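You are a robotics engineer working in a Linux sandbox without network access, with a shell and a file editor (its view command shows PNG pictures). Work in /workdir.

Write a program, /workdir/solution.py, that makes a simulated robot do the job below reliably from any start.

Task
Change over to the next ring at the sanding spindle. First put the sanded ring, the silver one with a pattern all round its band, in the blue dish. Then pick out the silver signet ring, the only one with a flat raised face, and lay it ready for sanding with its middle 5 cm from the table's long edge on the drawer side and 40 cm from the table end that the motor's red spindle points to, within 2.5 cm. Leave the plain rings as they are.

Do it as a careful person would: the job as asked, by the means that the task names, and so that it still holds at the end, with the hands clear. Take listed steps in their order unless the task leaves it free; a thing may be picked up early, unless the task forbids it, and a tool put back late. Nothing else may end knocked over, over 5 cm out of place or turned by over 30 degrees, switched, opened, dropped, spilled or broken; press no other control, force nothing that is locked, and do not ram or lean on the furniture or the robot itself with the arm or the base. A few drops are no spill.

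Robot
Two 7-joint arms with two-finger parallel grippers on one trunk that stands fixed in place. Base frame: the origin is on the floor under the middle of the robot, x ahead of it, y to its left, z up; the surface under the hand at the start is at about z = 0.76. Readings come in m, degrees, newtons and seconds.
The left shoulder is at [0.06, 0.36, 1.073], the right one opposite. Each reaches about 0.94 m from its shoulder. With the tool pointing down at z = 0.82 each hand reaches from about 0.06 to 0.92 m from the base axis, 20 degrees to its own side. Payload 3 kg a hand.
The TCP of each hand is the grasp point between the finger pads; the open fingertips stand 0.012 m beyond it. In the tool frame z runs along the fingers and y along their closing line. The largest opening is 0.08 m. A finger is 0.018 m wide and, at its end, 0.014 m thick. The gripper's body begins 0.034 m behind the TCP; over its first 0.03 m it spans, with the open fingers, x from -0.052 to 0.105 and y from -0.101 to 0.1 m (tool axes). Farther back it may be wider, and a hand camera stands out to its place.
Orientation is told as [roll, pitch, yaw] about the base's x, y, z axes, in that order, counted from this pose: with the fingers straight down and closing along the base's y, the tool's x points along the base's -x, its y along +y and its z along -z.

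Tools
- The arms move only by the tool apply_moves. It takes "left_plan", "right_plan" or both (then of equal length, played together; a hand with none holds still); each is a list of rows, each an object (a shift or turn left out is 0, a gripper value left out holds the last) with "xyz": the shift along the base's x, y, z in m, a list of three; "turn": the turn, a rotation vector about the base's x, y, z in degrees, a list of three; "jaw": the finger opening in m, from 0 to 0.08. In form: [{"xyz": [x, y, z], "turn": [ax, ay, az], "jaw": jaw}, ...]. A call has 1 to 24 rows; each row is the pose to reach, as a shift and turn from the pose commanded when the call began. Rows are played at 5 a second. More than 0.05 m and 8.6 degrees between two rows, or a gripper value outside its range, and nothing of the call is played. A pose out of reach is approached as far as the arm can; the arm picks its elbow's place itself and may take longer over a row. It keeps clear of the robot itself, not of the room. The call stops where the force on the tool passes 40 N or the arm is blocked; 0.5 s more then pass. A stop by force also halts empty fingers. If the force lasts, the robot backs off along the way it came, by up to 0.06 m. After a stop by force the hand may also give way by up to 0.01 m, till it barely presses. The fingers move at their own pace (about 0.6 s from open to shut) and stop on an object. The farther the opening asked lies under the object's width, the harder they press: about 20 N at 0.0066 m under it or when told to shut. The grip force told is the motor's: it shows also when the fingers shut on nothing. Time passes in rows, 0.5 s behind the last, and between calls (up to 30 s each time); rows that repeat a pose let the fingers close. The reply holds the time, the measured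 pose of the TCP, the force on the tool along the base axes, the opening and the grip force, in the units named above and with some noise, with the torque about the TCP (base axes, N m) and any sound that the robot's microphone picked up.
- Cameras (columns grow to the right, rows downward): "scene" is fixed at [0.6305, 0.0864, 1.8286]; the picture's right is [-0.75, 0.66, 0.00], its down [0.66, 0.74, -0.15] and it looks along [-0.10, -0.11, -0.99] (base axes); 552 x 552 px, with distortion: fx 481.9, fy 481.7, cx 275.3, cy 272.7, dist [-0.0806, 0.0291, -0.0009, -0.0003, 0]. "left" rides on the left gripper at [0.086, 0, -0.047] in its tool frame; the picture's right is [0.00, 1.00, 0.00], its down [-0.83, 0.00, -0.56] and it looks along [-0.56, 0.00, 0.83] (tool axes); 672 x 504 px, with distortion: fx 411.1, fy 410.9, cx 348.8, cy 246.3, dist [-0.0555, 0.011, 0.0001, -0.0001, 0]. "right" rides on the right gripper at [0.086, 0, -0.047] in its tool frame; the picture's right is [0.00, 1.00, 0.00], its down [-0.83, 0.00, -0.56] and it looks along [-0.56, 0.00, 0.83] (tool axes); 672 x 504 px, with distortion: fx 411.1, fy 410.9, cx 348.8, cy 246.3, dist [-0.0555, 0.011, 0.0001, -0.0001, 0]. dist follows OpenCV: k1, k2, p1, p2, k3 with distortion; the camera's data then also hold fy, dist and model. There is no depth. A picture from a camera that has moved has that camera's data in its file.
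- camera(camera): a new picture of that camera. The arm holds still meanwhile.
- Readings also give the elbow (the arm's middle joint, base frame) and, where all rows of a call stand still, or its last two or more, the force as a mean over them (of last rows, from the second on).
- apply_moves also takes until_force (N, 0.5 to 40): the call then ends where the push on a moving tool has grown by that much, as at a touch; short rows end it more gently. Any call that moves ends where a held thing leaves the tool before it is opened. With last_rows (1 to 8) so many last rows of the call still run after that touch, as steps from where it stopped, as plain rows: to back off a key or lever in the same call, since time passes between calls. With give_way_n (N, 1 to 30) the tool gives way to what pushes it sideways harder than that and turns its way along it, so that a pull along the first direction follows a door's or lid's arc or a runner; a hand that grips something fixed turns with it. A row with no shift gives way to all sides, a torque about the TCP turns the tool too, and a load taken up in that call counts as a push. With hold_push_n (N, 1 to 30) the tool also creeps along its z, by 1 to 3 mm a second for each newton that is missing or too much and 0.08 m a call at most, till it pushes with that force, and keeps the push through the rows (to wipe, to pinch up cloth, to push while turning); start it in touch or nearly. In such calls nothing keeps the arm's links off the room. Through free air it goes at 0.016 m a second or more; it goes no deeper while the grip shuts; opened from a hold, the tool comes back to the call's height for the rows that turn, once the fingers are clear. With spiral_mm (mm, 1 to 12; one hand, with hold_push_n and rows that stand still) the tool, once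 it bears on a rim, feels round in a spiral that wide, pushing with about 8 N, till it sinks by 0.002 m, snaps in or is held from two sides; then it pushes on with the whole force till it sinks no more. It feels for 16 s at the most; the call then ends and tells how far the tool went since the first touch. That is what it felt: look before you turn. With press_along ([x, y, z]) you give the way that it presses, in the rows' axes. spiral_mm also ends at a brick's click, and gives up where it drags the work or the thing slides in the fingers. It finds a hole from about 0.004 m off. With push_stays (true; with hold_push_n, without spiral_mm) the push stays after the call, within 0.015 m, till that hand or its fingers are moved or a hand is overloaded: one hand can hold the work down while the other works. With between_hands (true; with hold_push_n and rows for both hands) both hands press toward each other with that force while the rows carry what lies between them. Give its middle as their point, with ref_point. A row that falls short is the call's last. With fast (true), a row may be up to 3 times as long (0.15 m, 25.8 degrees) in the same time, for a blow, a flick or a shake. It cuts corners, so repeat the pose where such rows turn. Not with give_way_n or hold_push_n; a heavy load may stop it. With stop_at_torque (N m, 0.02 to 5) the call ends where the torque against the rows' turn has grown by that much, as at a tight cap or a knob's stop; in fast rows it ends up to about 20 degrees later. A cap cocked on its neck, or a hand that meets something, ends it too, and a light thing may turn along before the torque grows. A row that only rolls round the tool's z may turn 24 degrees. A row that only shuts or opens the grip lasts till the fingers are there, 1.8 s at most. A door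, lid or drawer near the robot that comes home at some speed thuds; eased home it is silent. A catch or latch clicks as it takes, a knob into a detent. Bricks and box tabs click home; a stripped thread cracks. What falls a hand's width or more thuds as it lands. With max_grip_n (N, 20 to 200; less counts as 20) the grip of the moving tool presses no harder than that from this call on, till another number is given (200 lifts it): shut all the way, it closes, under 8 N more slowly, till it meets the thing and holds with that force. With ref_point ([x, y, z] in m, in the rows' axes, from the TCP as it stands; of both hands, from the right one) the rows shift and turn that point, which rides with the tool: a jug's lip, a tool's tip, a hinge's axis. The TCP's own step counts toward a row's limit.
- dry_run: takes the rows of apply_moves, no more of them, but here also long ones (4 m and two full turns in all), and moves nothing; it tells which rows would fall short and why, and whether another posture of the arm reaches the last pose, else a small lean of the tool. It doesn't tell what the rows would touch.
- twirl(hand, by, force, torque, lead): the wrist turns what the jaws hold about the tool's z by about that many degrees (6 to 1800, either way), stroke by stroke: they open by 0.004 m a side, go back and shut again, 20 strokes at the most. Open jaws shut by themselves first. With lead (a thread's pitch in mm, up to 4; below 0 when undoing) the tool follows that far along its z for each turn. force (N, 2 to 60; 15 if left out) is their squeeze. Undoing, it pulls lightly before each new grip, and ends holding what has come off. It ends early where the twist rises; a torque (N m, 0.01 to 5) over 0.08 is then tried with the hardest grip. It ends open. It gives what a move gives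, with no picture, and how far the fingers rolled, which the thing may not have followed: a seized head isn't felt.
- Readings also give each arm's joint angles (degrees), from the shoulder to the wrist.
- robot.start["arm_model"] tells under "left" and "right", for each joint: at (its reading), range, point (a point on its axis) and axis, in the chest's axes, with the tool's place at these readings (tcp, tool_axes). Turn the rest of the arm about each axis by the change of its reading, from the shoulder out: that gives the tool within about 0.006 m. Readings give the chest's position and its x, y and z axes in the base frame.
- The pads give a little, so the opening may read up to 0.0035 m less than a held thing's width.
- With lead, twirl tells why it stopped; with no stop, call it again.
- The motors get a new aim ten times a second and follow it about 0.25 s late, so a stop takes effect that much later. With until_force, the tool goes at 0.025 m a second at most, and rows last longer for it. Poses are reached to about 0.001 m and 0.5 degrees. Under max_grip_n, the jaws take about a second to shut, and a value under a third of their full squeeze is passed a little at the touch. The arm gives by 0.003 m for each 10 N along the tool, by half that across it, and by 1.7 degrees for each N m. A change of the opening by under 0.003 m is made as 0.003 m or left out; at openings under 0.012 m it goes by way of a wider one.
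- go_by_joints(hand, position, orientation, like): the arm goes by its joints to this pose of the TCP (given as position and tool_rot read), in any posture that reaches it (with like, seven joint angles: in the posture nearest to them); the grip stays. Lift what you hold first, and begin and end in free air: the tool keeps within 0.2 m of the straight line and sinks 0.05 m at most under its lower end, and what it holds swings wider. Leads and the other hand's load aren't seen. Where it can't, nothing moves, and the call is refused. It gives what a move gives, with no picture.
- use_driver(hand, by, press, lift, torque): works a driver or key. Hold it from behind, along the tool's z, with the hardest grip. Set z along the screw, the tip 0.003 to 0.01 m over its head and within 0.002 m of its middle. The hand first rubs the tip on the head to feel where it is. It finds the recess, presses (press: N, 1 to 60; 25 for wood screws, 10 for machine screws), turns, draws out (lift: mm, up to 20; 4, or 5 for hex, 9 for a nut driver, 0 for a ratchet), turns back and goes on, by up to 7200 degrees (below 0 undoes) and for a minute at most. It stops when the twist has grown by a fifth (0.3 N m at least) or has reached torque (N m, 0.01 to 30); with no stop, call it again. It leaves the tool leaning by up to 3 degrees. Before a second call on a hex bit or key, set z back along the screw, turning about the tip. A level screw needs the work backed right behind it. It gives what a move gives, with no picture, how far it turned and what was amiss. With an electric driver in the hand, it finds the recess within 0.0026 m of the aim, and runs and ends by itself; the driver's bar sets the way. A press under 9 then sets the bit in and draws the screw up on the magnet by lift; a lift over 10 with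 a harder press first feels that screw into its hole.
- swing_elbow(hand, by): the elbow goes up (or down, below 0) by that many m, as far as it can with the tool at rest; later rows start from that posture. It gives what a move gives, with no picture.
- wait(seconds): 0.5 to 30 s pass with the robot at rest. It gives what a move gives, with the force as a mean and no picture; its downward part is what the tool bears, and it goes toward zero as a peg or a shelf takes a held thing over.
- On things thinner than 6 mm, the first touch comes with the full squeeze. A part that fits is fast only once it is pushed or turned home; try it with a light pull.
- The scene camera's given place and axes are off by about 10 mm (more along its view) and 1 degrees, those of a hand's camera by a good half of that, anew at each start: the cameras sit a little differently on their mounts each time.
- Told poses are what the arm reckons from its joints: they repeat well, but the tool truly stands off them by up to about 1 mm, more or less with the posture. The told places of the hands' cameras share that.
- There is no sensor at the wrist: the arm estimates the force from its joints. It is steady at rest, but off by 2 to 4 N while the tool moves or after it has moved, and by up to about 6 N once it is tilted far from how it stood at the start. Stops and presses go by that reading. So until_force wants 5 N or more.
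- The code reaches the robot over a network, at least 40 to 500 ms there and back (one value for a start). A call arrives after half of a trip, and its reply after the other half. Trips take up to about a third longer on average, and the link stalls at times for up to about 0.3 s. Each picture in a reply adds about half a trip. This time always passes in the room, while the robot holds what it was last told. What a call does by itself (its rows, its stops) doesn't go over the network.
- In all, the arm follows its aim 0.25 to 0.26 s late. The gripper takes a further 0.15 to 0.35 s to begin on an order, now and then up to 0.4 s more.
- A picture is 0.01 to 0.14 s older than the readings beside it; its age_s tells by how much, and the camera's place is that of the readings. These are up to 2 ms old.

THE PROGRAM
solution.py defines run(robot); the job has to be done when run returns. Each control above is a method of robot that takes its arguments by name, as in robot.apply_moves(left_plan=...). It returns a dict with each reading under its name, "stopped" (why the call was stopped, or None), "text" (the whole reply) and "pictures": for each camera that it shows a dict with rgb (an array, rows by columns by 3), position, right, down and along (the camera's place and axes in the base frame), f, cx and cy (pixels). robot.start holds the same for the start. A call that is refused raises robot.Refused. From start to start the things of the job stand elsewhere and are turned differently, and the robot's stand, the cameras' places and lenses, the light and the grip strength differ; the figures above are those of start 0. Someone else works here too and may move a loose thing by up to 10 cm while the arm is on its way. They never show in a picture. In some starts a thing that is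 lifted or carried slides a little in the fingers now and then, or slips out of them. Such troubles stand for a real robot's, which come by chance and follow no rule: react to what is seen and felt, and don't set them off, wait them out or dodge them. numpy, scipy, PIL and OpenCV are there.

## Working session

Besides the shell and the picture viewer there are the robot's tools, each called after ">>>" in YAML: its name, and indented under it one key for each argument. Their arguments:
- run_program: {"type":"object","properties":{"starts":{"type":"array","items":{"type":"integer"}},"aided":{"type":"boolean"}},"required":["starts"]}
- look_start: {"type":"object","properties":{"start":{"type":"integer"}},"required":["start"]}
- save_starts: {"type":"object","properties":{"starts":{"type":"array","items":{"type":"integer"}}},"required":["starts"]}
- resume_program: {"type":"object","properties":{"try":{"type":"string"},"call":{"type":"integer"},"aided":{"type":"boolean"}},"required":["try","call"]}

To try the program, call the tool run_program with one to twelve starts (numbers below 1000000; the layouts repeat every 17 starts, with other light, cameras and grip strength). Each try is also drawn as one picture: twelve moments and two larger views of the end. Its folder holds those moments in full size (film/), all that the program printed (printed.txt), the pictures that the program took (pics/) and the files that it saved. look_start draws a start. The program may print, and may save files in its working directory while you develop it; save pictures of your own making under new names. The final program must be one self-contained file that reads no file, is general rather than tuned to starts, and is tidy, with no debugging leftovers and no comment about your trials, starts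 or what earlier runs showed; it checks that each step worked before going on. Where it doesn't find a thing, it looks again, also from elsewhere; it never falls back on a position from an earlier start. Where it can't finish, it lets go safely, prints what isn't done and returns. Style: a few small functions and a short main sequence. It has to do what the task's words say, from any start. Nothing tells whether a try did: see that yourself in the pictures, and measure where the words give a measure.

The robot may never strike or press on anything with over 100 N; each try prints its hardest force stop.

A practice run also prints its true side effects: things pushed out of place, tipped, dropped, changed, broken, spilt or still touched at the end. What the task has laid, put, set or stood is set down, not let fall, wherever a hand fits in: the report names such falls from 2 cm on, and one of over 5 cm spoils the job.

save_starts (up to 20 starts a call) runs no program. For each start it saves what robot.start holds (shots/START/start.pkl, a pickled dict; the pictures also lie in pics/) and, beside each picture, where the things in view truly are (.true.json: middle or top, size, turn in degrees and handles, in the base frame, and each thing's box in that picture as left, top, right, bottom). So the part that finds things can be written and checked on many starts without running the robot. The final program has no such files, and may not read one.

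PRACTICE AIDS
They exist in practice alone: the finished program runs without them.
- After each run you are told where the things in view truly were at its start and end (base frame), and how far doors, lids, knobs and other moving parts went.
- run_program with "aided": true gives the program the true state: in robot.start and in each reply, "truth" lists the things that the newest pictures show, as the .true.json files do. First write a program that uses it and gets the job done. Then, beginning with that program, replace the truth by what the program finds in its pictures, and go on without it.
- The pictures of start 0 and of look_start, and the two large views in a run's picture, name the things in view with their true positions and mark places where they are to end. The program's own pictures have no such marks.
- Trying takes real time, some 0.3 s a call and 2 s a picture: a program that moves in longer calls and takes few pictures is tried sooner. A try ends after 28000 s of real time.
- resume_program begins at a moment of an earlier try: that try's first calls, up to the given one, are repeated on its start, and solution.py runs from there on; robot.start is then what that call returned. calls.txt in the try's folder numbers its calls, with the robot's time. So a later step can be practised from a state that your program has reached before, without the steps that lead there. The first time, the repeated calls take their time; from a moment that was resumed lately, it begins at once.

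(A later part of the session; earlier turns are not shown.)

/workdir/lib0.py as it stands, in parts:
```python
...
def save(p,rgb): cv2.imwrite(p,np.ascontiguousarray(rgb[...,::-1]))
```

```bash
cd /workdir && cat solution.py
```

```text
"""Puts the patterned ring in the blue dish, then lays the signet ring ready for sanding.

The right hand does the work. It calibrates its camera on the printed paper, measures the table's
edges, finds rings by their rims, and maps what stands around a ring before it reaches for it.
"""
from collections import namedtuple
from contextlib import suppress

import cv2
import numpy as np
from scipy.ndimage import maximum_filter, median_filter
from scipy.optimize import least_squares, minimize
from scipy.signal import fftconvolve
from scipy.spatial.transform import Rotation

TABLE_Z = 0.761
FROM_LONG_EDGE, FROM_END, TOLERANCE = 0.05, 0.40, 0.025
DISH_SIZE, DISH_FLOOR, DISH_RIM = np.array([0.125, 0.100]), 0.003, 0.017

CAMERA_AT = np.array([0.086, 0.0, -0.047])
CAMERA_ALONG = np.array([-0.562, 0.0, 0.827])
SHOULDER, REACH = np.array([0.06, -0.36]), 0.83
FINGERTIP, TIP_HEIGHT, JAW_PLAY, WIDE_OPEN = 0.012, 0.0035, 0.007, 0.08
LIFT, LOW_Z, HIGH_Z = 0.031, TABLE_Z + 0.048, TABLE_Z + 0.13
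YAWS = range(-48, 160, 4)
UP = np.array([0.0, 0.0, 1.0])
ANGLES = np.linspace(0, 2 * np.pi, 72, endpoint=False)
CIRCLE = np.stack([np.cos(ANGLES), np.sin(ANGLES), 0 * ANGLES], -1)

Ring = namedtuple("Ring", "top radius slope quality pattern axis", defaults=[UP])
Kind = namedtuple("Kind", "name radius width likeness")
Pose = namedtuple("Pose", "position yaw tilt")

# A measured ring's likeness is over 1 where it is of that kind, and worth a closer look from 0.7 on.
SANDED = Kind("patterned ring", 0.0117, 0.0135, lambda r: r.pattern / 0.055 * (r.radius > 0.0111))
SIGNET = Kind("signet ring", 0.0107, 0.0095,
              lambda r: np.hypot(*r.slope) / 0.11 * (np.hypot(*r.slope) < 0.33) * (r.quality > 0.55))


class NotDone(Exception):
    """The job can't be finished."""


class Setback(Exception):
    """A step went wrong in a way that a new look and a new try can mend."""


def tool_axes(yaw, tilt):
    """The tool's axes, turned by yaw about the vertical and tilted about its closing line."""
    return Rotation.from_euler("yz", [tilt, yaw], degrees=True).as_matrix() @ np.diag([-1.0, 1.0, -1.0])


def plane_grid(centre, reach, z, step):
    x, y = np.meshgrid(*[c + np.arange(-reach, reach, step) for c in centre[:2]], indexing="ij")
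    return np.stack([x, y, np.full_like(x, z)], -1)


def apart(a, b):
    return np.linalg.norm(np.asarray(a)[..., :2] - np.asarray(b)[..., :2], axis=-1)


def unit(vectors):
    return vectors / np.linalg.norm(vectors, axis=-1, keepdims=True)


# ---------------------------------------------------------------- camera and arm

class View:
    """A picture of the hand camera with its geometry; `clear` masks out the hand itself."""

    def __init__(self, picture, tcp, tool, jaw, mount):
        self.picture, self.tcp, self.tool, self.jaw = picture, tcp, tool, jaw
        self.rgb = np.asarray(picture["rgb"])
        self.grey = cv2.cvtColor(self.rgb, cv2.COLOR_RGB2GRAY)
        self.soft = cv2.GaussianBlur(np.log(self.grey.astype(np.float32) + 20), (0, 0), 0.7)
        self.focal = np.array([picture["f"], picture.get("fy", picture["f"])])
        self.middle = np.array([picture["cx"], picture["cy"]])
        self.remount(mount)
        self.mask_hand()

    def remount(self, mount):
        told = Rotation.from_matrix(np.array([self.picture[k] for k in ("right", "down", "along")]).T)
        self.place = np.array(self.picture["position"]) + told.apply(mount[:3])
        self.axes = (told * Rotation.from_rotvec(mount[3:])).as_matrix()

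    def mask_hand(self):
        inner = self.jaw / 2 - 0.002
        finger = np.add((inner, 0), [(0, 0.013), (0.018, 0.013), (0, -0.034), (0.032, -0.024), (0.032, -0.034)])
        parts = [[(x, side * y, z) for x in (-0.012, 0.012) for y, z in finger] for side in (-1, 1)]
        parts.append([(x, y, -0.026) for x in (-0.03, 0.024) for y in (-0.1, 0.1)])
        if self.jaw < 0.026:
            parts.append([(x, y, z) for x in (-0.014, 0.014) for y in (-0.014, 0.014) for z in (-0.034, 0.018)])
        self.clear = np.ones_like(self.soft)
        for part in parts:
            outline = self.project(self.tcp + np.array(part) @ self.tool.T)
            cv2.fillConvexPoly(self.clear, cv2.convexHull(outline.astype(np.int32)), 0)

    def bend(self, flat):
        k1, k2 = self.picture.get("dist", (0, 0))[:2]
        r2 = (flat ** 2).sum(-1, keepdims=True)
        return 1 + k1 * r2 + k2 * r2 ** 2

    def project(self, points):
        local = (points - self.place) @ self.axes
        flat = np.clip(local[..., :2] / np.maximum(local[..., 2:], 1e-3), -2, 2)
        return flat * self.bend(flat) * self.focal + self.middle

    def on_plane(self, pixels, z):
        flat = bent = (pixels - self.middle) / self.focal
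        for _ in range(5):
            flat = bent / self.bend(flat)
        rays = np.concatenate([flat, np.ones_like(flat[..., :1])], -1) @ self.axes.T
        return self.place + rays * (z - self.place[2]) / np.minimum(rays[..., 2:], -1e-3)

    def sample(self, image, points):
        """The image's values where a 2D array of base-frame points shows in it."""
        return cv2.remap(image, self.project(points).astype(np.float32), None, cv2.INTER_LINEAR)


class Hand:
    """The right hand: its moves, its pictures, and the tall things that it has to keep clear of."""

    def __init__(self, robot):
        self.robot, self.reading = robot, robot.start
        self.tilt, self.yaw = self.reading["right_tool_rot"][1:]
        self.mount, self.tall = np.zeros(6), np.zeros((0, 3))

    @property
    def position(self):
        return np.array(self.reading["right_position"], float)

    @property
    def axes(self):
        return Rotation.from_euler("xyz", self.reading["right_tool_rot"], degrees=True).as_matrix() @ tool_axes(0, 0)

    @property
    def jaw(self):
        return self.reading["right_grip_width"]

    @property
    def holding(self):
        return self.reading["right_grasp_force"] > 8 and self.jaw > 0.005

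    def way_to(self, pose, step):
        start, end = np.r_[self.position, self.yaw, self.tilt], np.r_[pose.position, pose.yaw, pose.tilt]
        count = max(np.linalg.norm((end - start)[:3]) / step, np.linalg.norm((end - start)[3:]) / 7.5, 1)
        return [Pose(p[:3], *p[3:]) for p in np.linspace(start, end, int(np.ceil(count)) + 1)[1:]]

    def rows(self, poses):
        turns = [Rotation.from_matrix(tool_axes(p.yaw, p.tilt) @ self.axes.T).as_rotvec(degrees=True) for p in poses]
        return [{"xyz": (p.position - self.position).tolist(), "turn": t.tolist()} for p, t in zip(poses, turns)]

    def play(self, rows, **options):
        carrying = self.holding and "jaw" not in rows[0]
        self.reading = self.robot.apply_moves(right_plan=rows, **options)
        if carrying and not self.holding:
            raise Setback("the ring slipped out of the fingers")
        return self.reading["stopped"]

    def move(self, pose, step=0.04):
        """Goes straight to a pose through free air."""
        way = self.way_to(pose, min(step, 0.025) if self.holding else step)
        for first in range(0, len(way), 23):
            rows = self.rows(way[first:first + 23])
            try:
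                stopped = self.play(rows + rows[-1:])
            finally:
                camera_side = self.axes[:, 0]
                self.yaw = (np.degrees(np.arctan2(-camera_side[1], -camera_side[0])) + 100) % 360 - 100
                self.tilt = np.degrees(np.arcsin(camera_side[2]))
            if stopped:
                raise Setback(f"the arm was stopped: {stopped}")

    def stroke(self, length, step, **options):
        """Goes along the fingers (back, if below 0); tells whether it was stopped on the way."""
        count = min(int(np.ceil(abs(length) / step)), 23)
        shifts = np.linspace(0, length, count + 1)[1:, None] * self.axes[:, 2]
        return bool(self.play([{"xyz": s.tolist()} for s in np.r_[shifts, shifts[-1:]]], **options))

    def set_jaw(self, width):
        self.play([{"jaw": float(width)}] * 5)

    def travel(self, pose):
        """Goes to a pose by the lowest way that keeps the hand clear of the tall things."""
        for z in np.arange(max(LOW_Z, min(self.position[2], pose.position[2])), 1.3, 0.01):
            start, end = (np.r_[p[:2], max(p[2], z)] for p in (self.position, pose.position))
            for share in (0, 0.5):
                corners = np.array([np.r_[start, self.yaw, self.tilt],
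                                    np.r_[start + share * (end - start), self.yaw, self.tilt],
                                    np.r_[end, pose.yaw, pose.tilt]])
                way = np.r_[np.linspace(*corners[:2], 15), np.linspace(*corners[1:], 30)]
                gaps = [clearances(self.tall, Pose(p[:3], *p[3:]), max(self.jaw, 0.03)).min() for p in way]
                if min(gaps) >= min(0.015, gaps[0] - 0.001, gaps[-1] - 0.001) and min(gaps) > 0.002:
                    for corner in np.r_[corners, [np.r_[pose.position, pose.yaw, pose.tilt]]]:
                        if np.linalg.norm(corner[:3] - self.position) > 0.002 or abs(corner[3] - self.yaw) > 1:
                            self.move(Pose(corner[:3], *corner[3:]))
                    return
        raise Setback("there is no clear way for the hand")

    def picture(self):
        picture = self.robot.camera(camera="right")["pictures"]["right"]
        return View(picture, self.position, self.axes, self.jaw, self.mount)

    def look(self, spot, distance, yaw, tilt=0, aside=(0, 0, 0)):
        """A picture of a spot on the table, from farther off where tall things stand near it."""
        axes = tool_axes(yaw, tilt)
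        for further in np.arange(0, 0.3, 0.02):
            camera = np.r_[spot[:2], TABLE_Z] - axes @ CAMERA_ALONG * (distance + further)
            pose = Pose(camera - axes @ CAMERA_AT + tool_axes(yaw, 0) @ aside, yaw, tilt)
            if clearances(self.tall, pose, WIDE_OPEN).min() > 0.025:
                break
        self.travel(pose)
        return self.picture()


def park_left_hand(robot):
    shift = np.array([0.40, 0.58, 1.15]) - robot.start["left_position"]
    count = int(np.linalg.norm(shift) / 0.04) + 1
    if robot.apply_moves(left_plan=[{"xyz": (shift * (k + 1) / count).tolist()} for k in range(count)])["stopped"]:
        raise NotDone("the left hand could not get out of the way")


# ---------------------------------------------------------------- the bench

def table_features(view, grid):
    keys, codes = cv2.SIFT_create(3000).detectAndCompute(view.sample(view.grey, grid), None)
    step = grid[1, 1] - grid[0, 0]
    return grid[0, 0] + np.array([(k.pt[1], k.pt[0], 0) for k in keys]).reshape(-1, 3) * step, codes


def fit_mount(views, centre):
    """The camera's offset on its mount under which the print lines up in all views, or None."""
    found = [table_features(view, plane_grid(centre, 0.2, TABLE_Z, 0.0007)) for view in views]
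    pairs = []
    for a, b in zip(*np.triu_indices(len(views), 1)):
        if min(len(found[a][0]), len(found[b][0])) < 20:
            continue
        matches = cv2.BFMatcher().knnMatch(found[a][1], found[b][1], k=2)
        matches = [(m.queryIdx, m.trainIdx) for m, n in matches if m.distance < 0.75 * n.distance]
        if len(matches) >= 20:
            here, there = (found[k][0][list(index)] for k, index in zip((a, b), zip(*matches)))
            _, agreeing = cv2.estimateAffine2D(here[:, :2] * 1e3, there[:, :2] * 1e3, ransacReprojThreshold=1.2)
            good = np.flatnonzero(agreeing)
            good = good[:: 1 + len(good) // 120]
            if len(good) >= 15:
                pairs.append((views[a], views[a].project(here[good]), views[b], views[b].project(there[good])))

    def misfit_mm(x):
        for view in views:
            view.remount(x[:6] / 1e3)
        z = TABLE_Z + x[6] / 1e3
        gaps = [1e3 * (a.on_plane(in_a, z) - b.on_plane(in_b, z))[:, :2].ravel() for a, in_a, b, in_b in pairs]
        return np.concatenate(gaps + [x / 100])

    fit = least_squares(misfit_mm, np.zeros(7), loss="soft_l1", f_scale=0.5)
    return fit.x[:6] / 1e3 if len(pairs) >= 4 and np.median(np.abs(fit.fun)) < 0.6 else None


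def overview(hand, shift=0.0):
    """Pictures from high up of the part of the table that the hand can work on."""
    stands = [(0.72, -0.15, 0.36, 0), (0.47, -0.24, 0.42, 25), (0.55, -0.08, 0.42, 20), (0.50, 0.08, 0.38, 25)]
    return [hand.look((x + shift, y + shift), distance, 0, tilt) for x, y, distance, tilt in stands]


def calibrate(hand, views):
    """Calibrates the camera over the most richly printed part in the middle of the last view."""
    last = views[-1]
    places, _ = table_features(last, plane_grid(last.on_plane(last.middle, TABLE_Z), 0.15, TABLE_Z, 0.001))
    if len(places):
        centre = places[np.argmax([(apart(places, p) < 0.08).sum() for p in places])]
        close = [last]
        for stands in ([(0, 0), (65, 15), (130, 0)], [(100, 15), (40, 0), (-20, 10)]):
            close += [hand.look(centre, 0.24, yaw, tilt) for yaw, tilt in stands]
            mount = fit_mount(close, centre)
            if mount is not None:
                hand.mount = mount
                for view in views:
                    view.remount(mount)
                    view.mask_hand()
                return
    raise NotDone("the hand camera could not be calibrated")


def edge_shades(views, through, heading, across):
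    """Each view's brightness over a strip along a heading: rows 1 mm apart leftward, columns 2 mm apart forward."""
    forward, leftward = np.array([[np.cos(heading), np.sin(heading), 0], [-np.sin(heading), np.cos(heading), 0]])
    row = through + np.arange(-0.4, 0.4, 0.002)[:, None] * forward
    strip = row + np.arange(*across, 0.001)[:, None, None] * leftward
    shades = [np.where(view.sample(view.clear, strip) > 0.99, view.sample(view.soft, strip), np.nan) for view in views]
    return np.array(shades), strip, forward, leftward


def agreement(contrasts, clear_from):
    """From -1 to 1: how clearly the views that see a place show a contrast there."""
    return np.nansum(np.tanh(contrasts / clear_from), 0) / np.maximum(np.isfinite(contrasts).sum(0), 1)


def find_ready_spot(views):
    """The signet's place, or None. The robot stands at the drawer side, from where the spindle points to the right."""
    ends = []
    for heading in np.radians(np.arange(-8, 8, 0.5)):
        shades, strip, _, _ = edge_shades(views, np.array([0.55, 0.0, TABLE_Z]), heading, (-0.6, -0.05))
        lengths = agreement(shades[:, :-4] - shades[:, 4:], 0.6).sum(1) * 0.002
        ends.append((lengths.max(), heading, strip[lengths.argmax() + 2, 200]))
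    length, heading, on_end = max(ends, key=lambda end: end[0])
    shades, strip, forward, leftward = edge_shades(views, on_end, heading, (-0.025, 0.30))
    on_table = agreement(np.median(shades[:, :20], 1) - np.median(shades[:, 28:38], 1), 0.6)
    before, after = median_filter(on_table, 5)[[np.arange(0, 200), np.arange(8, 208)],]
    long_edge = agreement(np.abs(shades[:, 28:, 5:205] - shades[:, 28:, 3:203]), 0.2).mean(0)
< truncated lines 310-441 >
...tern(view, top, radius, axis=UP):
    """The contrast along the side of the band that faces the camera."""
    side, turns = unit(np.cross(axis, view.place - top)), np.linspace(-0.9, 0.9, 48)[:, None]
    band = top + (radius + 0.0006) * (np.cos(turns) * np.cross(side, axis) + np.sin(turns) * side)
    strip = view.sample(view.soft, band - np.linspace(0.003, 0.007, 5)[:, None, None] * axis)
    return np.abs(strip - cv2.blur(strip, (13, 1))).mean()


def measure_ring(views, top):
    """Fits the top rim in 3D. It is level on an even band and rises toward the face of a signet."""
    views = [v for v in views if v.sample(v.clear, rim_points(top, 0.013, (0, 0))).mean() > 0.9] or views
    starts = [np.r_[top, 0.0105, slope] for slope in ((0, 0), (0.17, 0), (-0.17, 0), (0, 0.17), (0, -0.17))]
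    steps = np.array([0.001, 0.001, 0.001, 0.0005, 0.1, 0.1])
    fits = [climb(lambda x: rim_quality(views, x[:3], x[3], x[4:]), start, steps) for start in starts]
    quality, x = max(fits, key=lambda fit: fit[0])
    pattern = np.median([band_pattern(view, x[:3], x[3]) for view in views])
    return Ring(x[:3], x[3], x[4:], quality * (len(views) > 1), pattern)


def inspect(hand, spot):
    """The rings around a spot, measured from three sides, and the pictures."""
    views = [hand.look(spot, 0.17, yaw) for yaw in (-10, 35, 80)]
    tops = rim_candidates(views, spot, 0.10, TABLE_Z + np.arange(0.005, 0.034, 0.001), 0.3)
    rings = [measure_ring(views, top) for top in tops[:10]]
    return [ring for ring in rings if ring.quality > 0.42], views


def standing_height(kind, axis):
    return 2 * kind.radius * apart(axis, UP) + kind.width * np.abs(axis[..., 2])


def edge_field(view):
    """For each pixel, the cosine and sine of its slope's doubled angle, and its edge strength."""
    image = cv2.GaussianBlur(view.soft, (0, 0), 1.0)
    slope = (cv2.Sobel(image, cv2.CV_32F, 1, 0) + 1j * cv2.Sobel(image, cv2.CV_32F, 0, 1)) / 8
    field = slope ** 2 / (np.abs(slope) ** 2 + 0.003) * view.clear
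    return cv2.GaussianBlur(np.dstack([field.real, field.imag, np.abs(field)]).astype(np.float32), (0, 0), 1.5)


def band_fit(view, field, middles, axes):
    """For poses of the patterned ring: how well edges follow both rims, and how busy the band looks."""
    toward = view.place - middles
    axes = axes * np.sign((toward * axes).sum(-1, keepdims=True))
    side = unit(np.cross(axes, toward))
    circle = middles[:, None] + SANDED.radius * CIRCLE[::3, :2] @ np.stack([side, np.cross(side, axes)], 1)
    half, following = SANDED.width / 2 * axes[:, None], []
    for rim in (circle + half, circle[:, :13] - half):
        course = np.diff(view.project(rim), axis=1) @ [1, 1j]
        edges = view.sample(field, (rim[:, 1:] + rim[:, :-1]) / 2)[..., :2] @ [1, 1j]
        following.append(-(edges * np.conj(course) / course).real)
    return np.concatenate(following, 1).mean(1), view.sample(field, circle[:, 3:10])[..., 2].mean(1)


def tumbled_rings(views, spot):
    """The patterned ring, if it leans or stands on its edge near a spot, as it may after a fall."""
    fields, random = [edge_field(view) for view in views], np.random.default_rng(0)
    middles = np.r_[spot[:2], TABLE_Z] + random.uniform((-0.05, -0.05, 0.007), (0.05, 0.05, 0.022), (30000, 3))
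    axes = unit(random.normal(size=middles.shape))
    for spread in (1, 0.8, 0.6, 0.4, 0.25, 0.15, 0):
        scores = np.mean([band_fit(view, field, middles, axes) for view, field in zip(views, fields)], 0).prod(0)
        scores *= middles[:, 2] - standing_height(SANDED, axes) / 2 > TABLE_Z - 0.004
        best = np.repeat(np.argsort(-scores)[:300], 30)
        middles = middles[best] + random.normal(0, 0.002 * spread, (len(best), 3))
        axes = unit(axes[best] + random.normal(0, 0.25 * spread, (len(best), 3)))
    middle, axis = middles[0], axes[0]
    pattern = min(band_pattern(view, middle + 0.005 * axis, SANDED.radius, axis) for view in views)
    top = middle + UP * standing_height(SANDED, axis) / 2
    return [Ring(top, SANDED.radius, (0, 0), 1, pattern, axis)] if scores.max() > 0.25 and pattern > 0.08 else []


def round_things(views):
    """Places within reach where a view shows a ring-sized circle, the clearest first."""
    grid = plane_grid((0.58, -0.06), 0.36, TABLE_Z + 0.008, 0.001)
    x, y = np.mgrid[-0.016:0.016:33j, -0.016:0.016:33j]
    band = np.exp(-0.5 * ((np.hypot(x, y) - 0.0105) / 0.002) ** 2)
    best = 0
    for view in views:
        image = view.sample(view.soft, grid)
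        slope = (cv2.Sobel(image, cv2.CV_32F, 0, 1) + 1j * cv2.Sobel(image, cv2.CV_32F, 1, 0)) / 8
        field = slope ** 2 / (np.abs(slope) ** 2 + 0.001)
        votes = fftconvolve(field, band * np.exp(-2j * np.arctan2(y, x)) / band.sum(), "same").real
        best = np.maximum(best, votes * cv2.erode(view.sample(view.clear, grid), np.ones((33, 33))))
    peaks = (best == maximum_filter(best, 17)) & (best > 0.3) & (apart(grid, SHOULDER) < REACH)
    return list(grid[peaks][np.argsort(-best[peaks])][:12])


def search_spots(hand, hints):
    """Where to look for a ring: at the hints, then at what fresh overviews show, the nearest first."""
    yield from hints
    here = hand.position
    for shift in (0.0, 0.05):
        yield from sorted(round_things(overview(hand, shift)), key=lambda spot: apart(spot, here))


def find_ring(hand, kind, hints):
    """The ring of that kind and the rings around it, with the pictures that show them."""
    visited = []
    for spot in search_spots(hand, hints):
        if any(apart(spot, other) < 0.05 for other in visited):
            continue
        for _ in range(3):
            visited.append(spot)
            rings, views = inspect(hand, spot)
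            if kind is SANDED and all(kind.likeness(ring) < 0.7 for ring in rings):
                rings += tumbled_rings(views, spot)
            rings.sort(key=kind.likeness, reverse=True)
            if not rings or kind.likeness(rings[0]) < 0.7:
                break
            if kind.likeness(rings[0]) > 1 and apart(rings[0].top, spot) < 0.04:
                return rings[0], rings[1:], views
            spot = rings[0].top
    raise NotDone(f"the {kind.name} was not found")


# ---------------------------------------------------------------- gripping and setting down

def clearances(points, pose, jaw):
    """The gaps between points and the hand's parts, over the hand's whole way in along its fingers."""
    finger = jaw / 2 + 0.0145
    parts = np.array([  # tool x from and to, half the span in y, tool z of the leading face
        (-0.009, 0.009, finger, FINGERTIP), (-0.010, 0.010, finger + 0.006, -0.008),
        (-0.011, 0.011, finger + 0.013, -0.016), (-0.030, 0.030, 0.102, -0.034), (-0.054, 0.0, 0.017, -0.044),
        (0.0, 0.115, 0.025, -0.040), (-0.055, 0.055, 0.102, -0.100)])
    x, y, z = ((points - pose.position) @ tool_axes(pose.yaw, pose.tilt)).T[..., None]
    outside = np.array([np.maximum(parts[:, 0] - x, x - parts[:, 1]), np.abs(y) - parts[:, 2], z - parts[:, 3]])
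    gaps = np.linalg.norm(np.maximum(outside, 0), axis=0) + np.minimum(outside.max(0), 0)
    return gaps.min(0, initial=1.0)


def roomiest_pose(tips, jaw, obstacles, tilts, yaws=YAWS):
    """Of the poses in reach that bring the fingertips to a place, the one with the most room around the hand."""
    def crowding(pose):
        nearness = np.exp(-clearances(obstacles, pose, jaw) / np.r_[[0.003] * 3, [0.005] * 4])
        return nearness.sum() + 0.004 * abs(pose.tilt) + 0.0005 * abs(pose.yaw - 45)

    poses = [backed_off(Pose(tips, yaw, tilt), FINGERTIP * (1 + abs(tilt) / 100)) for tilt in tilts for yaw in yaws]
    reachable = [p for p in poses if apart(p.position - 0.21 * tool_axes(p.yaw, p.tilt)[:, 2], SHOULDER) < REACH]
    if not reachable:
        raise NotDone("a ring or its place is out of reach")
    return min(reachable, key=crowding)


def backed_off(pose, distance):
    return pose._replace(position=pose.position - tool_axes(pose.yaw, pose.tilt)[:, 2] * distance)


def sighted_shift(view, ring):
    """How far the ring lies from where it was measured, by a last picture from just above it."""
    tops = rim_candidates([view], ring.top, 0.012, ring.top[2:], 0.25)
    fits = [climb(lambda xy: rim_quality([view], np.r_[xy, ring.top[2]], ring.radius, ring.slope), top[:2], 0.001)
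            for top in [ring.top] + tops[:1]]
    quality, xy = max(fits, key=lambda f: f[0])
    if quality < 0.25 or apart(xy, ring.top) > 0.006:
        raise Setback("the ring is no longer where it was")
    return np.r_[xy - ring.top[:2], 0]


def plan_grip(hand, ring, foot, neighbours, span, on_edge):
    """Maps what stands around a ring and tells the pose in which the open fingers fit around it."""
    around = scan(hand, (foot + ring.top) / 2, 0.20, 0.07, 0.055, spare=0.016)
    obstacles = np.concatenate([around[apart(around, ring.top) > ring.radius + 0.004], hand.tall]
                               + [rim_points(n.top, n.radius + 0.002, n.slope)[0] for n in neighbours])
    yaws = [yaw for yaw in YAWS if abs(tool_axes(yaw, 0)[:, 0 if on_edge else 1] @ ring.axis) < 0.12]
    tips = ring.top - UP * 0.006 if on_edge else foot + UP * TIP_HEIGHT
    return roomiest_pose(tips, span + JAW_PLAY, obstacles, (0, -7, -14), yaws)


def pick(hand, kind, ring, neighbours):
    """Grips the ring across its band, or by its faces if it is on edge, and lifts it.

    Tells how its foot hangs from the TCP, in tool axes.
    """
    foot, on_edge = ring.top - UP * standing_height(kind, ring.axis), abs(ring.axis[2]) < 0.3
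    span = kind.width if on_edge else 2 * ring.radius
    pose = plan_grip(hand, ring, foot, neighbours, span, on_edge)
    hand.set_jaw(span + JAW_PLAY)
    hand.travel(backed_off(pose, 0.04))
    shift = sighted_shift(hand.picture(), ring) if ring.axis is UP else 0
    pose = pose._replace(position=pose.position + shift)
    hand.move(backed_off(pose, 0.02), 0.01)
    hand.move(backed_off(pose, 0.02))  # takes out what is left of the arm's lag
    hand.stroke(0.02, 0.003, until_force=7)
    if hand.position[2] > pose.position[2] + 0.003:
        raise Setback("a finger came down on something")
    hand.set_jaw(0)
    if abs(hand.jaw - span) > 0.005:
        raise Setback("the fingers did not close on the ring")
    hang = hand.axes.T @ (foot + shift - hand.position)
    hand.stroke(-LIFT, 0.008)
    return hang


def set_down(hand, place, hang, yaw):
    """Lowers the held ring onto its place without pressing, lets go and draws back."""
    pose = Pose(place - tool_axes(yaw, hand.tilt) @ hang, yaw, hand.tilt)
    hand.travel(backed_off(pose, LIFT - place[2] + TABLE_Z))
    release(hand, (pose.position - hand.position) @ hand.axes[:, 2] - 0.0007)
    withdraw(hand)


def release(hand, depth):
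    """Lowers the held ring by that depth, or until it touches, and lets go."""
    if hand.stroke(depth, 0.003, until_force=5):
        hand.stroke(-0.0018, 0.002)
    hand.set_jaw(hand.jaw + 0.010)


def withdraw(hand):
    """Draws the hand back along its fingers and opens it; a ring that it still holds is set down first."""
    hand.reading = hand.robot.wait(seconds=0.5)
    if hand.holding:
        with suppress(Setback):
            release(hand, hand.position[2] - TABLE_Z - FINGERTIP)
    if hand.position[2] < HIGH_Z:
        hand.stroke(hand.position[2] - HIGH_Z, 0.02)
    hand.set_jaw(WIDE_OPEN)


# ---------------------------------------------------------------- the job

def hover_over_dish(hand, middle):
    """Carries the ring over the blue dish, following the dish if it has been moved."""
    z = low = hand.position[2]
    for _ in range(8):
        hand.travel(Pose(np.r_[middle[:2], z], 10, hand.tilt))
        dish = find_dish([hand.picture()], middle, 0.22)
        if dish is not None and z == low and apart(dish[0], middle) < 0.012:
            return dish[0]
        middle, z = (middle, z + 0.07) if dish is None else (dish[0], low)
        if z > HIGH_Z + 0.15:
            break
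    raise NotDone("the blue dish was not found")


def bring(hand, kind, hints, has_arrived, deliver):
    """Picks and delivers a ring until a fresh look shows it in its place."""
    for _ in range(7):
        try:
            ring, neighbours, views = find_ring(hand, kind, hints)
            hints = [ring.top]
            if has_arrived(ring, views):
                return
            hang = pick(hand, kind, ring, neighbours)
            try:
                deliver(hang)
            finally:
                hints = [hand.position]
        except Setback as setback:
            print(f"{kind.name}: {setback}; looking again")
            withdraw(hand)
    raise NotDone(f"the {kind.name} could not be brought to its place")


def put_sanded_ring_in_dish(hand, hints, dish_middle):
    def in_dish(ring, views):
        dish = find_dish(views, ring.top, 0.15)
        return dish is not None and (np.abs(dish[1] @ (ring.top - dish[0])[:2]) < DISH_SIZE / 2 - 0.016).all()

    bring(hand, SANDED, hints, in_dish, lambda hang: set_down(hand, hover_over_dish(hand, dish_middle), hang, hand.yaw))


def lay_signet_ready(hand, hints, spot):
    obstacles = np.concatenate([scan(hand, spot, 0.22, 0.08, 0.055), hand.tall])

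    def deliver(hang):
        set_down(hand, spot, hang, roomiest_pose(spot + UP * TIP_HEIGHT, 0.034, obstacles, [hand.tilt]).yaw)

    bring(hand, SIGNET, hints, lambda ring, views: apart(ring.top, spot) < TOLERANCE / 2, deliver)


def survey(hand):
    """Calibrates and maps the bench; tells where rings may lie, and where the dish and the signet's place are."""
    views = overview(hand)
    calibrate(hand, views)
    for shift in (-0.06, 0.06, None):
        ready, dish = find_ready_spot(views), find_dish(views, (0.6, -0.1), 0.42)
        if ready is not None and dish is not None:
            points = scan(hand, ready + (0.08, 0.10, 0), 0.32, 0.2, 0.13)
            hand.tall = points[points[:, 2] > TABLE_Z + 0.033]
            return round_things(views), dish[0], ready
        if shift is not None:
            views = overview(hand, shift)
    raise NotDone("the table's corner or the blue dish was not found")


def run(robot):
    """Does the changeover; it looks for the sanded ring near the spindle first, and for the signet away from it."""
    hand, left_to_do = Hand(robot), ["put the patterned ring in the blue dish", "lay the signet ring ready"]
    try:
        park_left_hand(robot)
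        spots, dish, ready = survey(hand)
        put_sanded_ring_in_dish(hand, sorted(spots, key=lambda spot: apart(spot, ready) > 0.2), dish)
        left_to_do.pop(0)
        lay_signet_ready(hand, sorted(spots, key=lambda spot: apart(spot, ready) < 0.25), ready)
        print("Done.")
    except (NotDone, Setback, robot.Refused) as reason:
        print(f"Not done: {' and '.join(left_to_do)} ({reason}).")
    with suppress(Setback, robot.Refused):
        withdraw(hand)
```

```bash
cd /workdir/runs/020_start7015 && ls pics/*.png | xargs -n1 basename | tr '\n' ' '; grep -c camera calls.txt; grep camera calls.txt | awk '{print $1}' | tr '\n' ' '; cat pics/123_right.json | head -c 900
```

```text
000_left.png 000_right.png 000_scene.png 003_right.png 006_right.png 008_right.png 010_right.png 013_right.png 015_right.png 018_right.png 021_right.png 023_right.png 025_right.png 028_right.png 030_right.png 032_right.png 035_right.png 037_right.png 039_right.png 043_right.png 054_right.png 066_right.png 068_right.png 071_right.png 073_right.png 076_right.png 078_right.png 081_right.png 083_right.png 085_right.png 088_right.png 090_right.png 092_right.png 095_right.png 097_right.png 099_right.png 103_right.png 109_right.png 111_right.png 113_right.png 116_right.png 118_right.png 120_right.png 123_right.png 139_right.png 142_right.png 144_right.png 44
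3 5 7 9 11 13 15 17 19 21 23 25 27 29 31 33 36 45 54 56 58 60 62 64 66 68 70 72 74 76 78 80 82 85 90 92 94 96 98 100 103 116 118 120 {"position": [0.5988, -0.119, 0.8673], "right": [-0.8283, 0.5603, 0.0004], "down": [0.4631, 0.6843, 0.5632], "along": [0.3153, 0.4667, -0.8263], "f": 411.1, "cx": 348.8, "cy": 246.3, "fy": 410.9, "dist": [-0.0555, 0.011, 0.0001, -0.0001, 0], "model": "radial", "age_s": 0.015}
```

```bash
cd /workdir && python3 -c "
from PIL import Image, ImageDraw
d='runs/020_start7015/pics/'
names=['085','088','090','092','103','109','111','113','123']
W,H=504,378
im=Image.new('RGB',(W*3,H*3))
for i,n in enumerate(names):
    a=Image.open(d+n+'_right.png').convert('RGB').resize((W,H))
    ImageDraw.Draw(a).text((5,5),n,fill=(255,255,0))
    im.paste(a,((i%3)*W,(i//3)*H))
im.save('viz/s7015_retry.png')
"; for n in 103 123; do cat runs/020_start7015/pics/${n}_right.json; echo; done
```

```text
{"position": [0.719, -0.1284, 0.8457], "right": [-0.7412, -0.6712, -0.005], "down": [-0.4488, 0.4899, 0.7473], "along": [-0.4991, 0.5562, -0.6645], "f": 411.1, "cx": 348.8, "cy": 246.3, "fy": 410.9, "dist": [-0.0555, 0.011, 0.0001, -0.0001, 0], "model": "radial", "age_s": 0.038}
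{"position": [0.5988, -0.119, 0.8673], "right": [-0.8283, 0.5603, 0.0004], "down": [0.4631, 0.6843, 0.5632], "along": [0.3153, 0.4667, -0.8263], "f": 411.1, "cx": 348.8, "cy": 246.3, "fy": 410.9, "dist": [-0.0555, 0.011, 0.0001, -0.0001, 0], "model": "radial", "age_s": 0.015}
```

View /workdir/viz/s7015_retry.png

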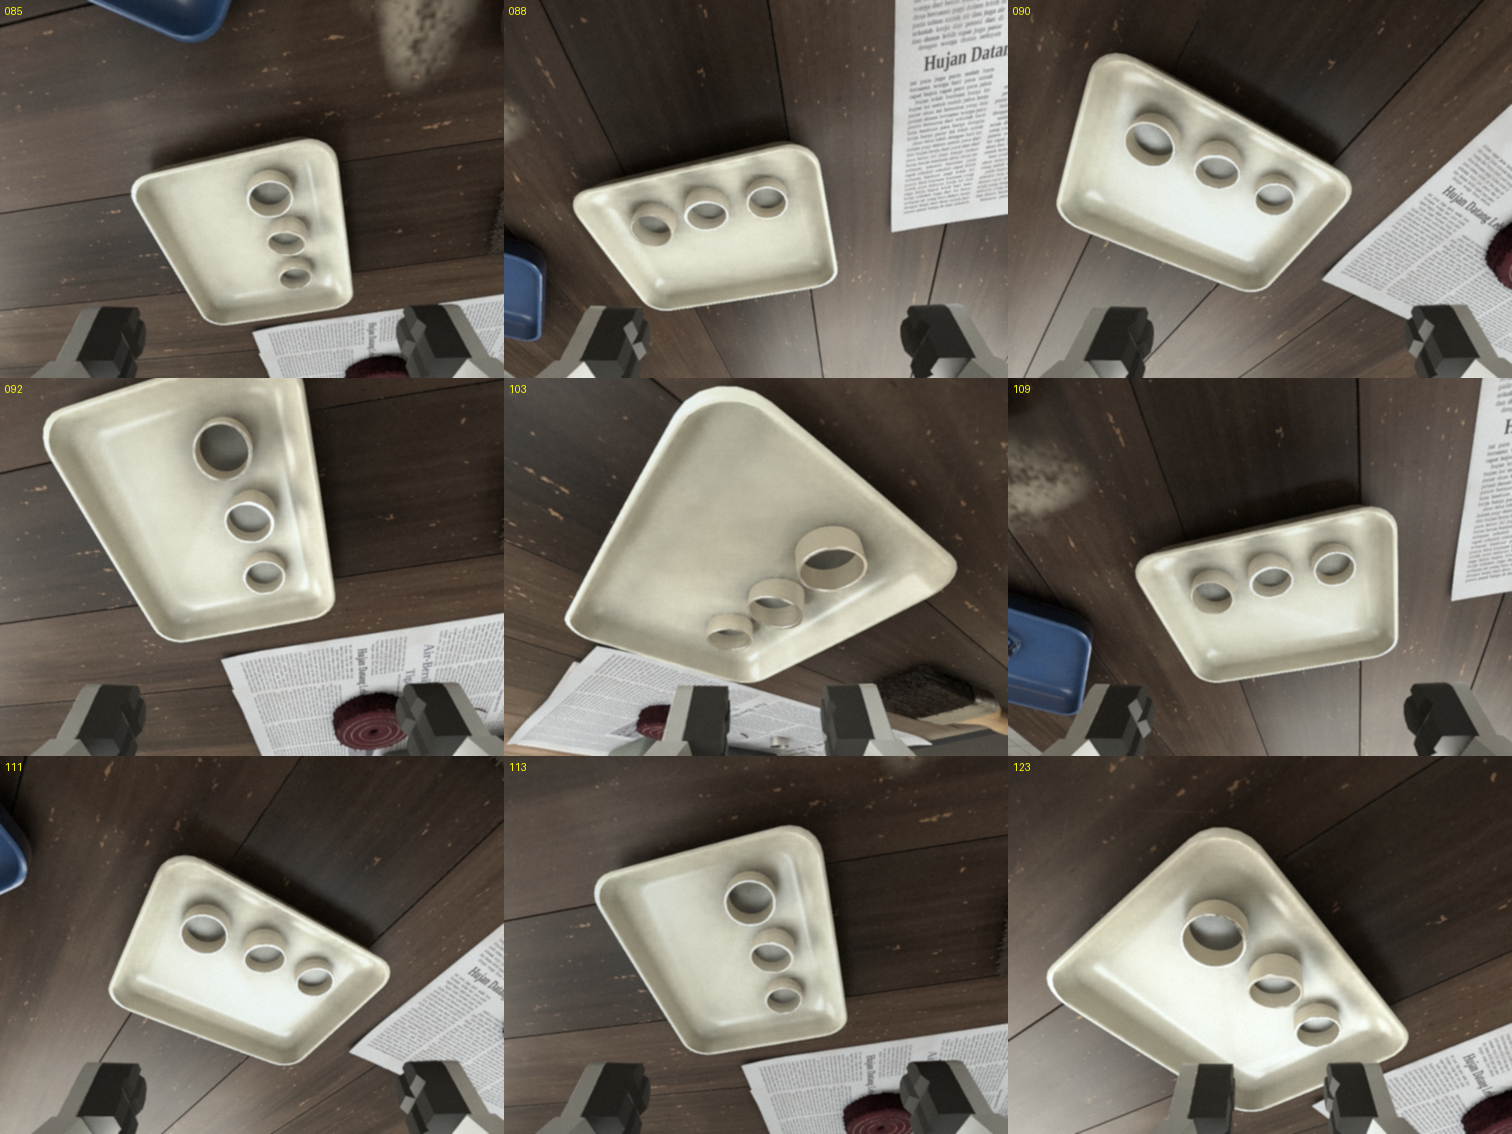

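```bash
cd /workdir && cat devload.py; sed -n 308,445p solution.py; ls runs | tr '\n' ' '
```

```text
import pickle,glob,numpy as np
M=pickle.load(open('mounts.pkl','rb'))
def runs():
    for d in sorted(glob.glob('runs/005_*'),key=lambda s:int(s.split('start')[1])):
        S={t:(p,r) for t,p,r in pickle.load(open(d+'/shots.pkl','rb'))}
        things={}
        for p,r in S.values():
            for t in r['truth']: things[(t['name'],tuple(np.round(t.get('centre',t.get('top')),2)))]=t
        yield d,S,M[d],list(things.values())
def named(T,s): return [t for t in T if s in t['name']]
    before, after = median_filter(on_table, 5)[[np.arange(0, 200), np.arange(8, 208)],]
    long_edge = agreement(np.abs(shades[:, 28:, 5:205] - shades[:, 28:, 3:203]), 0.2).mean(0)
    corners = long_edge ** 2 * (after - before) * (1 - before)
    corner = strip[25, corners.argmax() + 4]
    return corner + FROM_LONG_EDGE * forward + FROM_END * leftward if length > 0.2 and corners.max() > 0.1 else None


def blue_outline(view):
    """A mask of the largest blue thing in a view, with its patches of glare filled in."""
    red, _, blue = np.moveaxis(cv2.blur(view.rgb, (3, 3)).astype(np.float32), -1, 0)
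    found = cv2.morphologyEx(np.uint8((blue > 1.25 * red + 10) & (view.clear > 0)), cv2.MORPH_OPEN, np.ones((3, 3)))
    _, labels, sizes, middles = cv2.connectedComponentsWithStats(found)
    areas, places = sizes[1:, cv2.CC_STAT_AREA], view.on_plane(middles[1:], TABLE_Z + DISH_RIM)
    mask = np.zeros_like(view.soft)
    if len(areas):
        near = apart(places, places[areas.argmax()]) < DISH_SIZE.max()
        parts = 1 + np.flatnonzero(near & (areas > 0.03 * areas.max()))
        cv2.fillConvexPoly(mask, cv2.convexHull(cv2.findNonZero(np.uint8(np.isin(labels, parts)))), 1)
    return mask


def find_dish(views, around, reach):
    """The middle of the blue dish and the directions of its sides, or None."""
    grid = plane_grid(around, reach, TABLE_Z + DISH_RIM, 0.002)
    votes = np.sign(sum((2 * v.sample(blue_outline(v), grid) - 1) * (v.sample(v.clear, grid) > 0.99) for v in views))
    best = (0.2, None)
    for heading in np.radians(np.arange(0, 180, 6)):
        sides = np.array([[np.cos(heading), np.sin(heading)], [-np.sin(heading), np.cos(heading)]])
        shape = (np.abs(plane_grid((0, 0), 0.081, 0, 0.002)[..., :2] @ sides.T) < DISH_SIZE / 2).all(-1)
        cover = fftconvolve(votes, shape / shape.sum(), "same") - 0.2 * apart(grid, around)
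        if cover.max() > best[0]:
            middle = grid[np.unravel_index(cover.argmax(), cover.shape)]
            best = (cover.max(), (np.r_[middle[:2], TABLE_Z + DISH_FLOOR], sides))
    return best[1]


def scan(hand, spot, distance, reach, top, spare=0.0):
    """Points on the edges of all that stands up around a spot, but for the sight lines within `spare` of it."""
    base = distance / 7
    first, *others = [hand.look(spot, distance, 45, 10, aside) for aside in ((0, 0, 0), (base, 0, 0), (0, base, 0))]
    points = relief(first, others, spot, reach, top, distance / 350)
    rays = points - first.place
    return points[np.linalg.norm(np.cross(rays, spot - first.place), axis=1) >= spare * np.linalg.norm(rays, axis=1)]


def relief(first, others, spot, reach, top, step):
    """Ranges the first view's edges by sweeping a level plane up until the other views match it."""
    grid = plane_grid(first.on_plane(first.project(np.r_[spot[:2], TABLE_Z + top / 4]), TABLE_Z), reach, TABLE_Z, step)
    depth = first.place[2] - TABLE_Z
    shrinks = 1 / np.arange(0.98, depth / (depth - top), 0.007)

    def smooth(image):
        return cv2.GaussianBlur(image, (0, 0), 2.0)

    def detail(view, points):
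        layers = np.dstack([view.soft, cv2.erode(view.clear, np.ones((9, 9)), borderValue=0)])
        image, clear = np.moveaxis(view.sample(layers, points), -1, 0)
        image = image - smooth(image)
        return image, smooth(image ** 2), clear

    a, aa, seen = detail(first, grid)
    edges = (cv2.Canny(first.sample(cv2.GaussianBlur(first.grey, (0, 0), 0.8), grid), 12, 30) > 0) & (seen > 0.99)
    scores = []
    for shrink in shrinks:
        details = [detail(view, first.place + (grid - first.place) * shrink) for view in others]
        scores.append(np.mean([(2 * smooth(a * b) / (aa + bb + 2e-4) * clear)[edges] for b, bb, clear in details], 0))
    scores = np.array(scores)
    best, layer = scores.max(0), scores.argmax(0)
    rival = np.where(np.abs(np.arange(len(shrinks))[:, None] - layer) > 3, scores, -1).max(0)
    points = first.place + (grid[edges] - first.place) * shrinks[layer][:, None]
    points = points[(best > 0.7) & (best - rival > 0.1) & (points[:, 2] > TABLE_Z + 0.005)]
    crowd = [(np.linalg.norm(points - p, axis=1) < 7 * step).sum() for p in points]
    return points[np.array(crowd) >= 7].reshape(-1, 3)


# ---------------------------------------------------------------- rings

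def rim_map(view, grid):
    """How much each point of a 0.5 mm grid looks like the middle of a thin, bright, ring-sized circle."""
    image = cv2.GaussianBlur(view.sample(view.soft, grid), (0, 0), 0.7)
    xx, xy, yy = (cv2.Sobel(image, cv2.CV_32F, *order) / 4 for order in ((0, 2), (1, 1), (2, 0)))
    across = yy - xx - 2j * xy
    ridge = np.maximum(np.abs(across) - xx - yy, 0) / 2
    field = across / (np.abs(across) + 1e-6) * ridge / (ridge + 0.02)
    x, y = np.mgrid[-0.015:0.015:61j, -0.015:0.015:61j]
    bands = [np.exp(-0.5 * ((np.hypot(x, y) - radius) / 0.0005) ** 2) for radius in (0.0095, 0.0103, 0.0111, 0.0119)]
    votes = [fftconvolve(field, band * np.exp(-2j * np.arctan2(y, x)) / band.sum(), "same").real for band in bands]
    return cv2.dilate(np.max(votes, 0).astype(np.float32), np.ones((3, 3)))


def rim_candidates(views, spot, reach, heights, least):
    """Places where the views agree on a ring's top rim, the clearest first."""
    level = heights.mean()
    grid = plane_grid(spot, reach + 0.03, level, 0.0005)
    layers = [plane_grid(spot, reach, z, 0.001) for z in heights]
    total, count = np.zeros((2, len(heights), *layers[0].shape[:2]), np.float32)
    for view in views:
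        seen = cv2.erode(view.sample(view.clear, grid), np.ones((41, 41)))
        rims = rim_map(view, grid) * seen
        for k, layer in enumerate(layers):
            through = view.place + (layer - view.place) * (level - view.place[2]) / (heights[k] - view.place[2])
            index = ((through - grid[0, 0])[..., 1::-1] / 0.0005).astype(np.float32)
            total[k] += cv2.remap(rims, index, None, cv2.INTER_LINEAR)
            count[k] += cv2.remap(seen, index, None, cv2.INTER_LINEAR)
    score = total / np.maximum(count, min(2, len(views)))
    best, found = score.max(0), []
    peaks = np.argwhere((best == maximum_filter(best, 15)) & (best > least))
    for i, j in sorted(peaks, key=lambda ij: -best[tuple(ij)]):
        place = layers[score[:, i, j].argmax()][i, j]
        if all(apart(place, other) > 0.008 for other in found):
            found.append(place)
    return found


def rim_points(top, radius, slope, offsets=(0.0,)):
    points = CIRCLE * (radius + np.reshape(offsets, (-1, 1, 1)))
    points[..., 2] = radius * CIRCLE[:, :2] @ slope
    return top + points


def rim_quality(views, top, radius, slope):
    points = rim_points(top, radius, slope, (-0.0012, 0, 0.0012))
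    inner, rim, outer = np.concatenate([view.sample(view.soft, points) for view in views], 1)
    return np.tanh((rim - (inner + outer) / 2 - np.abs(inner - outer) / 4) / 0.15).mean()


def climb(score, start, steps):
    """A nearby maximum of score(x), found in about the given steps: (its value, x)."""
    options = {"initial_simplex": np.eye(len(start) + 1, len(start), -1), "xatol": 0.05, "fatol": 0.002}
    fit = minimize(lambda x: -score(start + x * steps), 0 * start, method="Nelder-Mead", options=options)
    return -fit.fun, start + fit.x * steps


def band_pattern(view, top, radius, axis=UP):
    """The contrast along the side of the band that faces the camera."""
    side, turns = unit(np.cross(axis, view.place - top)), np.linspace(-0.9, 0.9, 48)[:, None]
    band = top + (radius + 0.0006) * (np.cos(turns) * np.cross(side, axis) + np.sin(turns) * side)
    strip = view.sample(view.soft, band - np.linspace(0.003, 0.007, 5)[:, None, None] * axis)
002_start13 003_start4 004_start0 005_start0 005_start1 005_start10 005_start12 005_start15 005_start2 005_start3 005_start4 005_start5 005_start6 005_start8 005_start9 006_start3 007_start0 007_start1 007_start2 008_start1 008_start3 008_start4 008_start5 008_start6 008_start7 008_start8 009_start111 009_start112 009_start113 009_start114 009_start115 009_start116 009_start117 009_start118 010_start2001 010_start2002 010_start2003 010_start2004 010_start2005 010_start2006 010_start2007 010_start2008 011_start301 011_start302 011_start303 011_start304 011_start305 011_start306 012_start5001 012_start5002 012_start5003 012_start5004 012_start5005 012_start5006 012_start5007 012_start5008 012_start5009 012_start5010 012_start5011 012_start5012 013_start5006 014_start401 014_start402 014_start403 014_start404 014_start405 014_start406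 014_start407 014_start408 014_start409 014_start410 014_start411 014_start412 015_start421 015_start422 015_start423 015_start424 015_start425 015_start426 015_start427 015_start428 015_start429 015_start430 016_start303 017_start422 018_start428 019_start7001 019_start7002 019_start7003 019_start7004 019_start7005 019_start7006 019_start7007 019_start7008 019_start7009 020_start7010 020_start7011 020_start7012 020_start7013 020_start7014 020_start7015 020_start7016 020_start7017 
```

```bash
cd /workdir && cat t_tum2.py | head -60; cat stale.py | tail -30; nproc
```

```text
from t_tum import *
T=[];F=[]
for d in sorted(glob.glob('runs/01[145]_*'))[int(sys.argv[1])::2]:
    V,L=loadv(d); log=open(d+'/log.txt').read()
    for m in re.finditer(r'inspect \(H, (\[.*?\])\).*',log):
        s=np.array(eval(m[1])); vs=[V[int(x)] for x in re.findall(r'V(\d+)',m[0].split('->')[1])]
        if len(vs)<3: continue
        c=[t['centre'] for v in vs for t in v.truth if 'patterned' in t['name']]
        e,p,mid,a=tumbled(vs,s)
        a=a*np.sign(a[2]); pat=[round(float(np.min([bp(v,mid+a*.005,0.0114,a) for v in vs])),3),round(float(np.median([bp(v,mid+a*.005,0.0114,a) for v in vs])),3)]
        if c and apart(c[0],mid)<0.006: T.append((round(e*p,3),pat,round(e,2),round(p,2),round(np.linalg.norm(mid-c[0])*1e3,1),int(np.degrees(np.arccos(abs(a[2]))))))
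        else: F.append((round(e*p,3),pat,round(e,2),round(p,2),d[-3:],'MISSED' if c and np.abs(c[0]-s)[:2].max()<.05 else '',np.round(mid,3).tolist(),int(np.degrees(np.arccos(a[2])))))
f=lambda x:str(x).replace('np.float64','').replace('(','').replace(')','')
print(len(T),'true low',[f(x) for x in sorted(T)[:5]],'err',np.percentile([t[4] for t in T],[50,90,100])); print(len(F),'false high',[f(x) for x in sorted(F)[::-1][:5]],'missed',sum(x[5]=='MISSED' for x in F))

print('true pattern',np.percentile([t[1] for t in T],[0,10,50],axis=0).T,'tumbled',[f(t) for t in T if t[-1]>25])


# ======== stale positions (development only) ========
import random as _r2
_fresh=run
def run(robot):
    R=_r2.Random(int(robot.start['pictures']['right']['rgb'].sum()))
    def off(lo=.03):
        a=R.uniform(0,6.283); return R.uniform(lo,.1)*np.array([np.cos(a),np.sin(a),0])
    G=globals(); sv,fr=G['survey'],G['find_ring']; st={'n':0,'at':R.choice([1,1,2,3,99])}
    def survey(hand):
        spots,dish,ready=sv(hand); o=off(.07); _p('*** FAULT dish off',np.round(o,3)); return spots,dish+o,ready
    def find_ring(hand,kind,hints):
        ring,others,views=fr(hand,kind,hints); st['n']+=1
        if st['n']==st['at'] and kind is SANDED and abs(ring.top[1]-0.15)<0.1:
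            o=off(); o[1]=-abs(o[1]); _p('*** FAULT ring off',np.round(o,3)); ring=ring._replace(top=ring.top+o)
        return ring,others,views
    G['survey'],G['find_ring']=survey,find_ring
    _fresh(robot)
2
```

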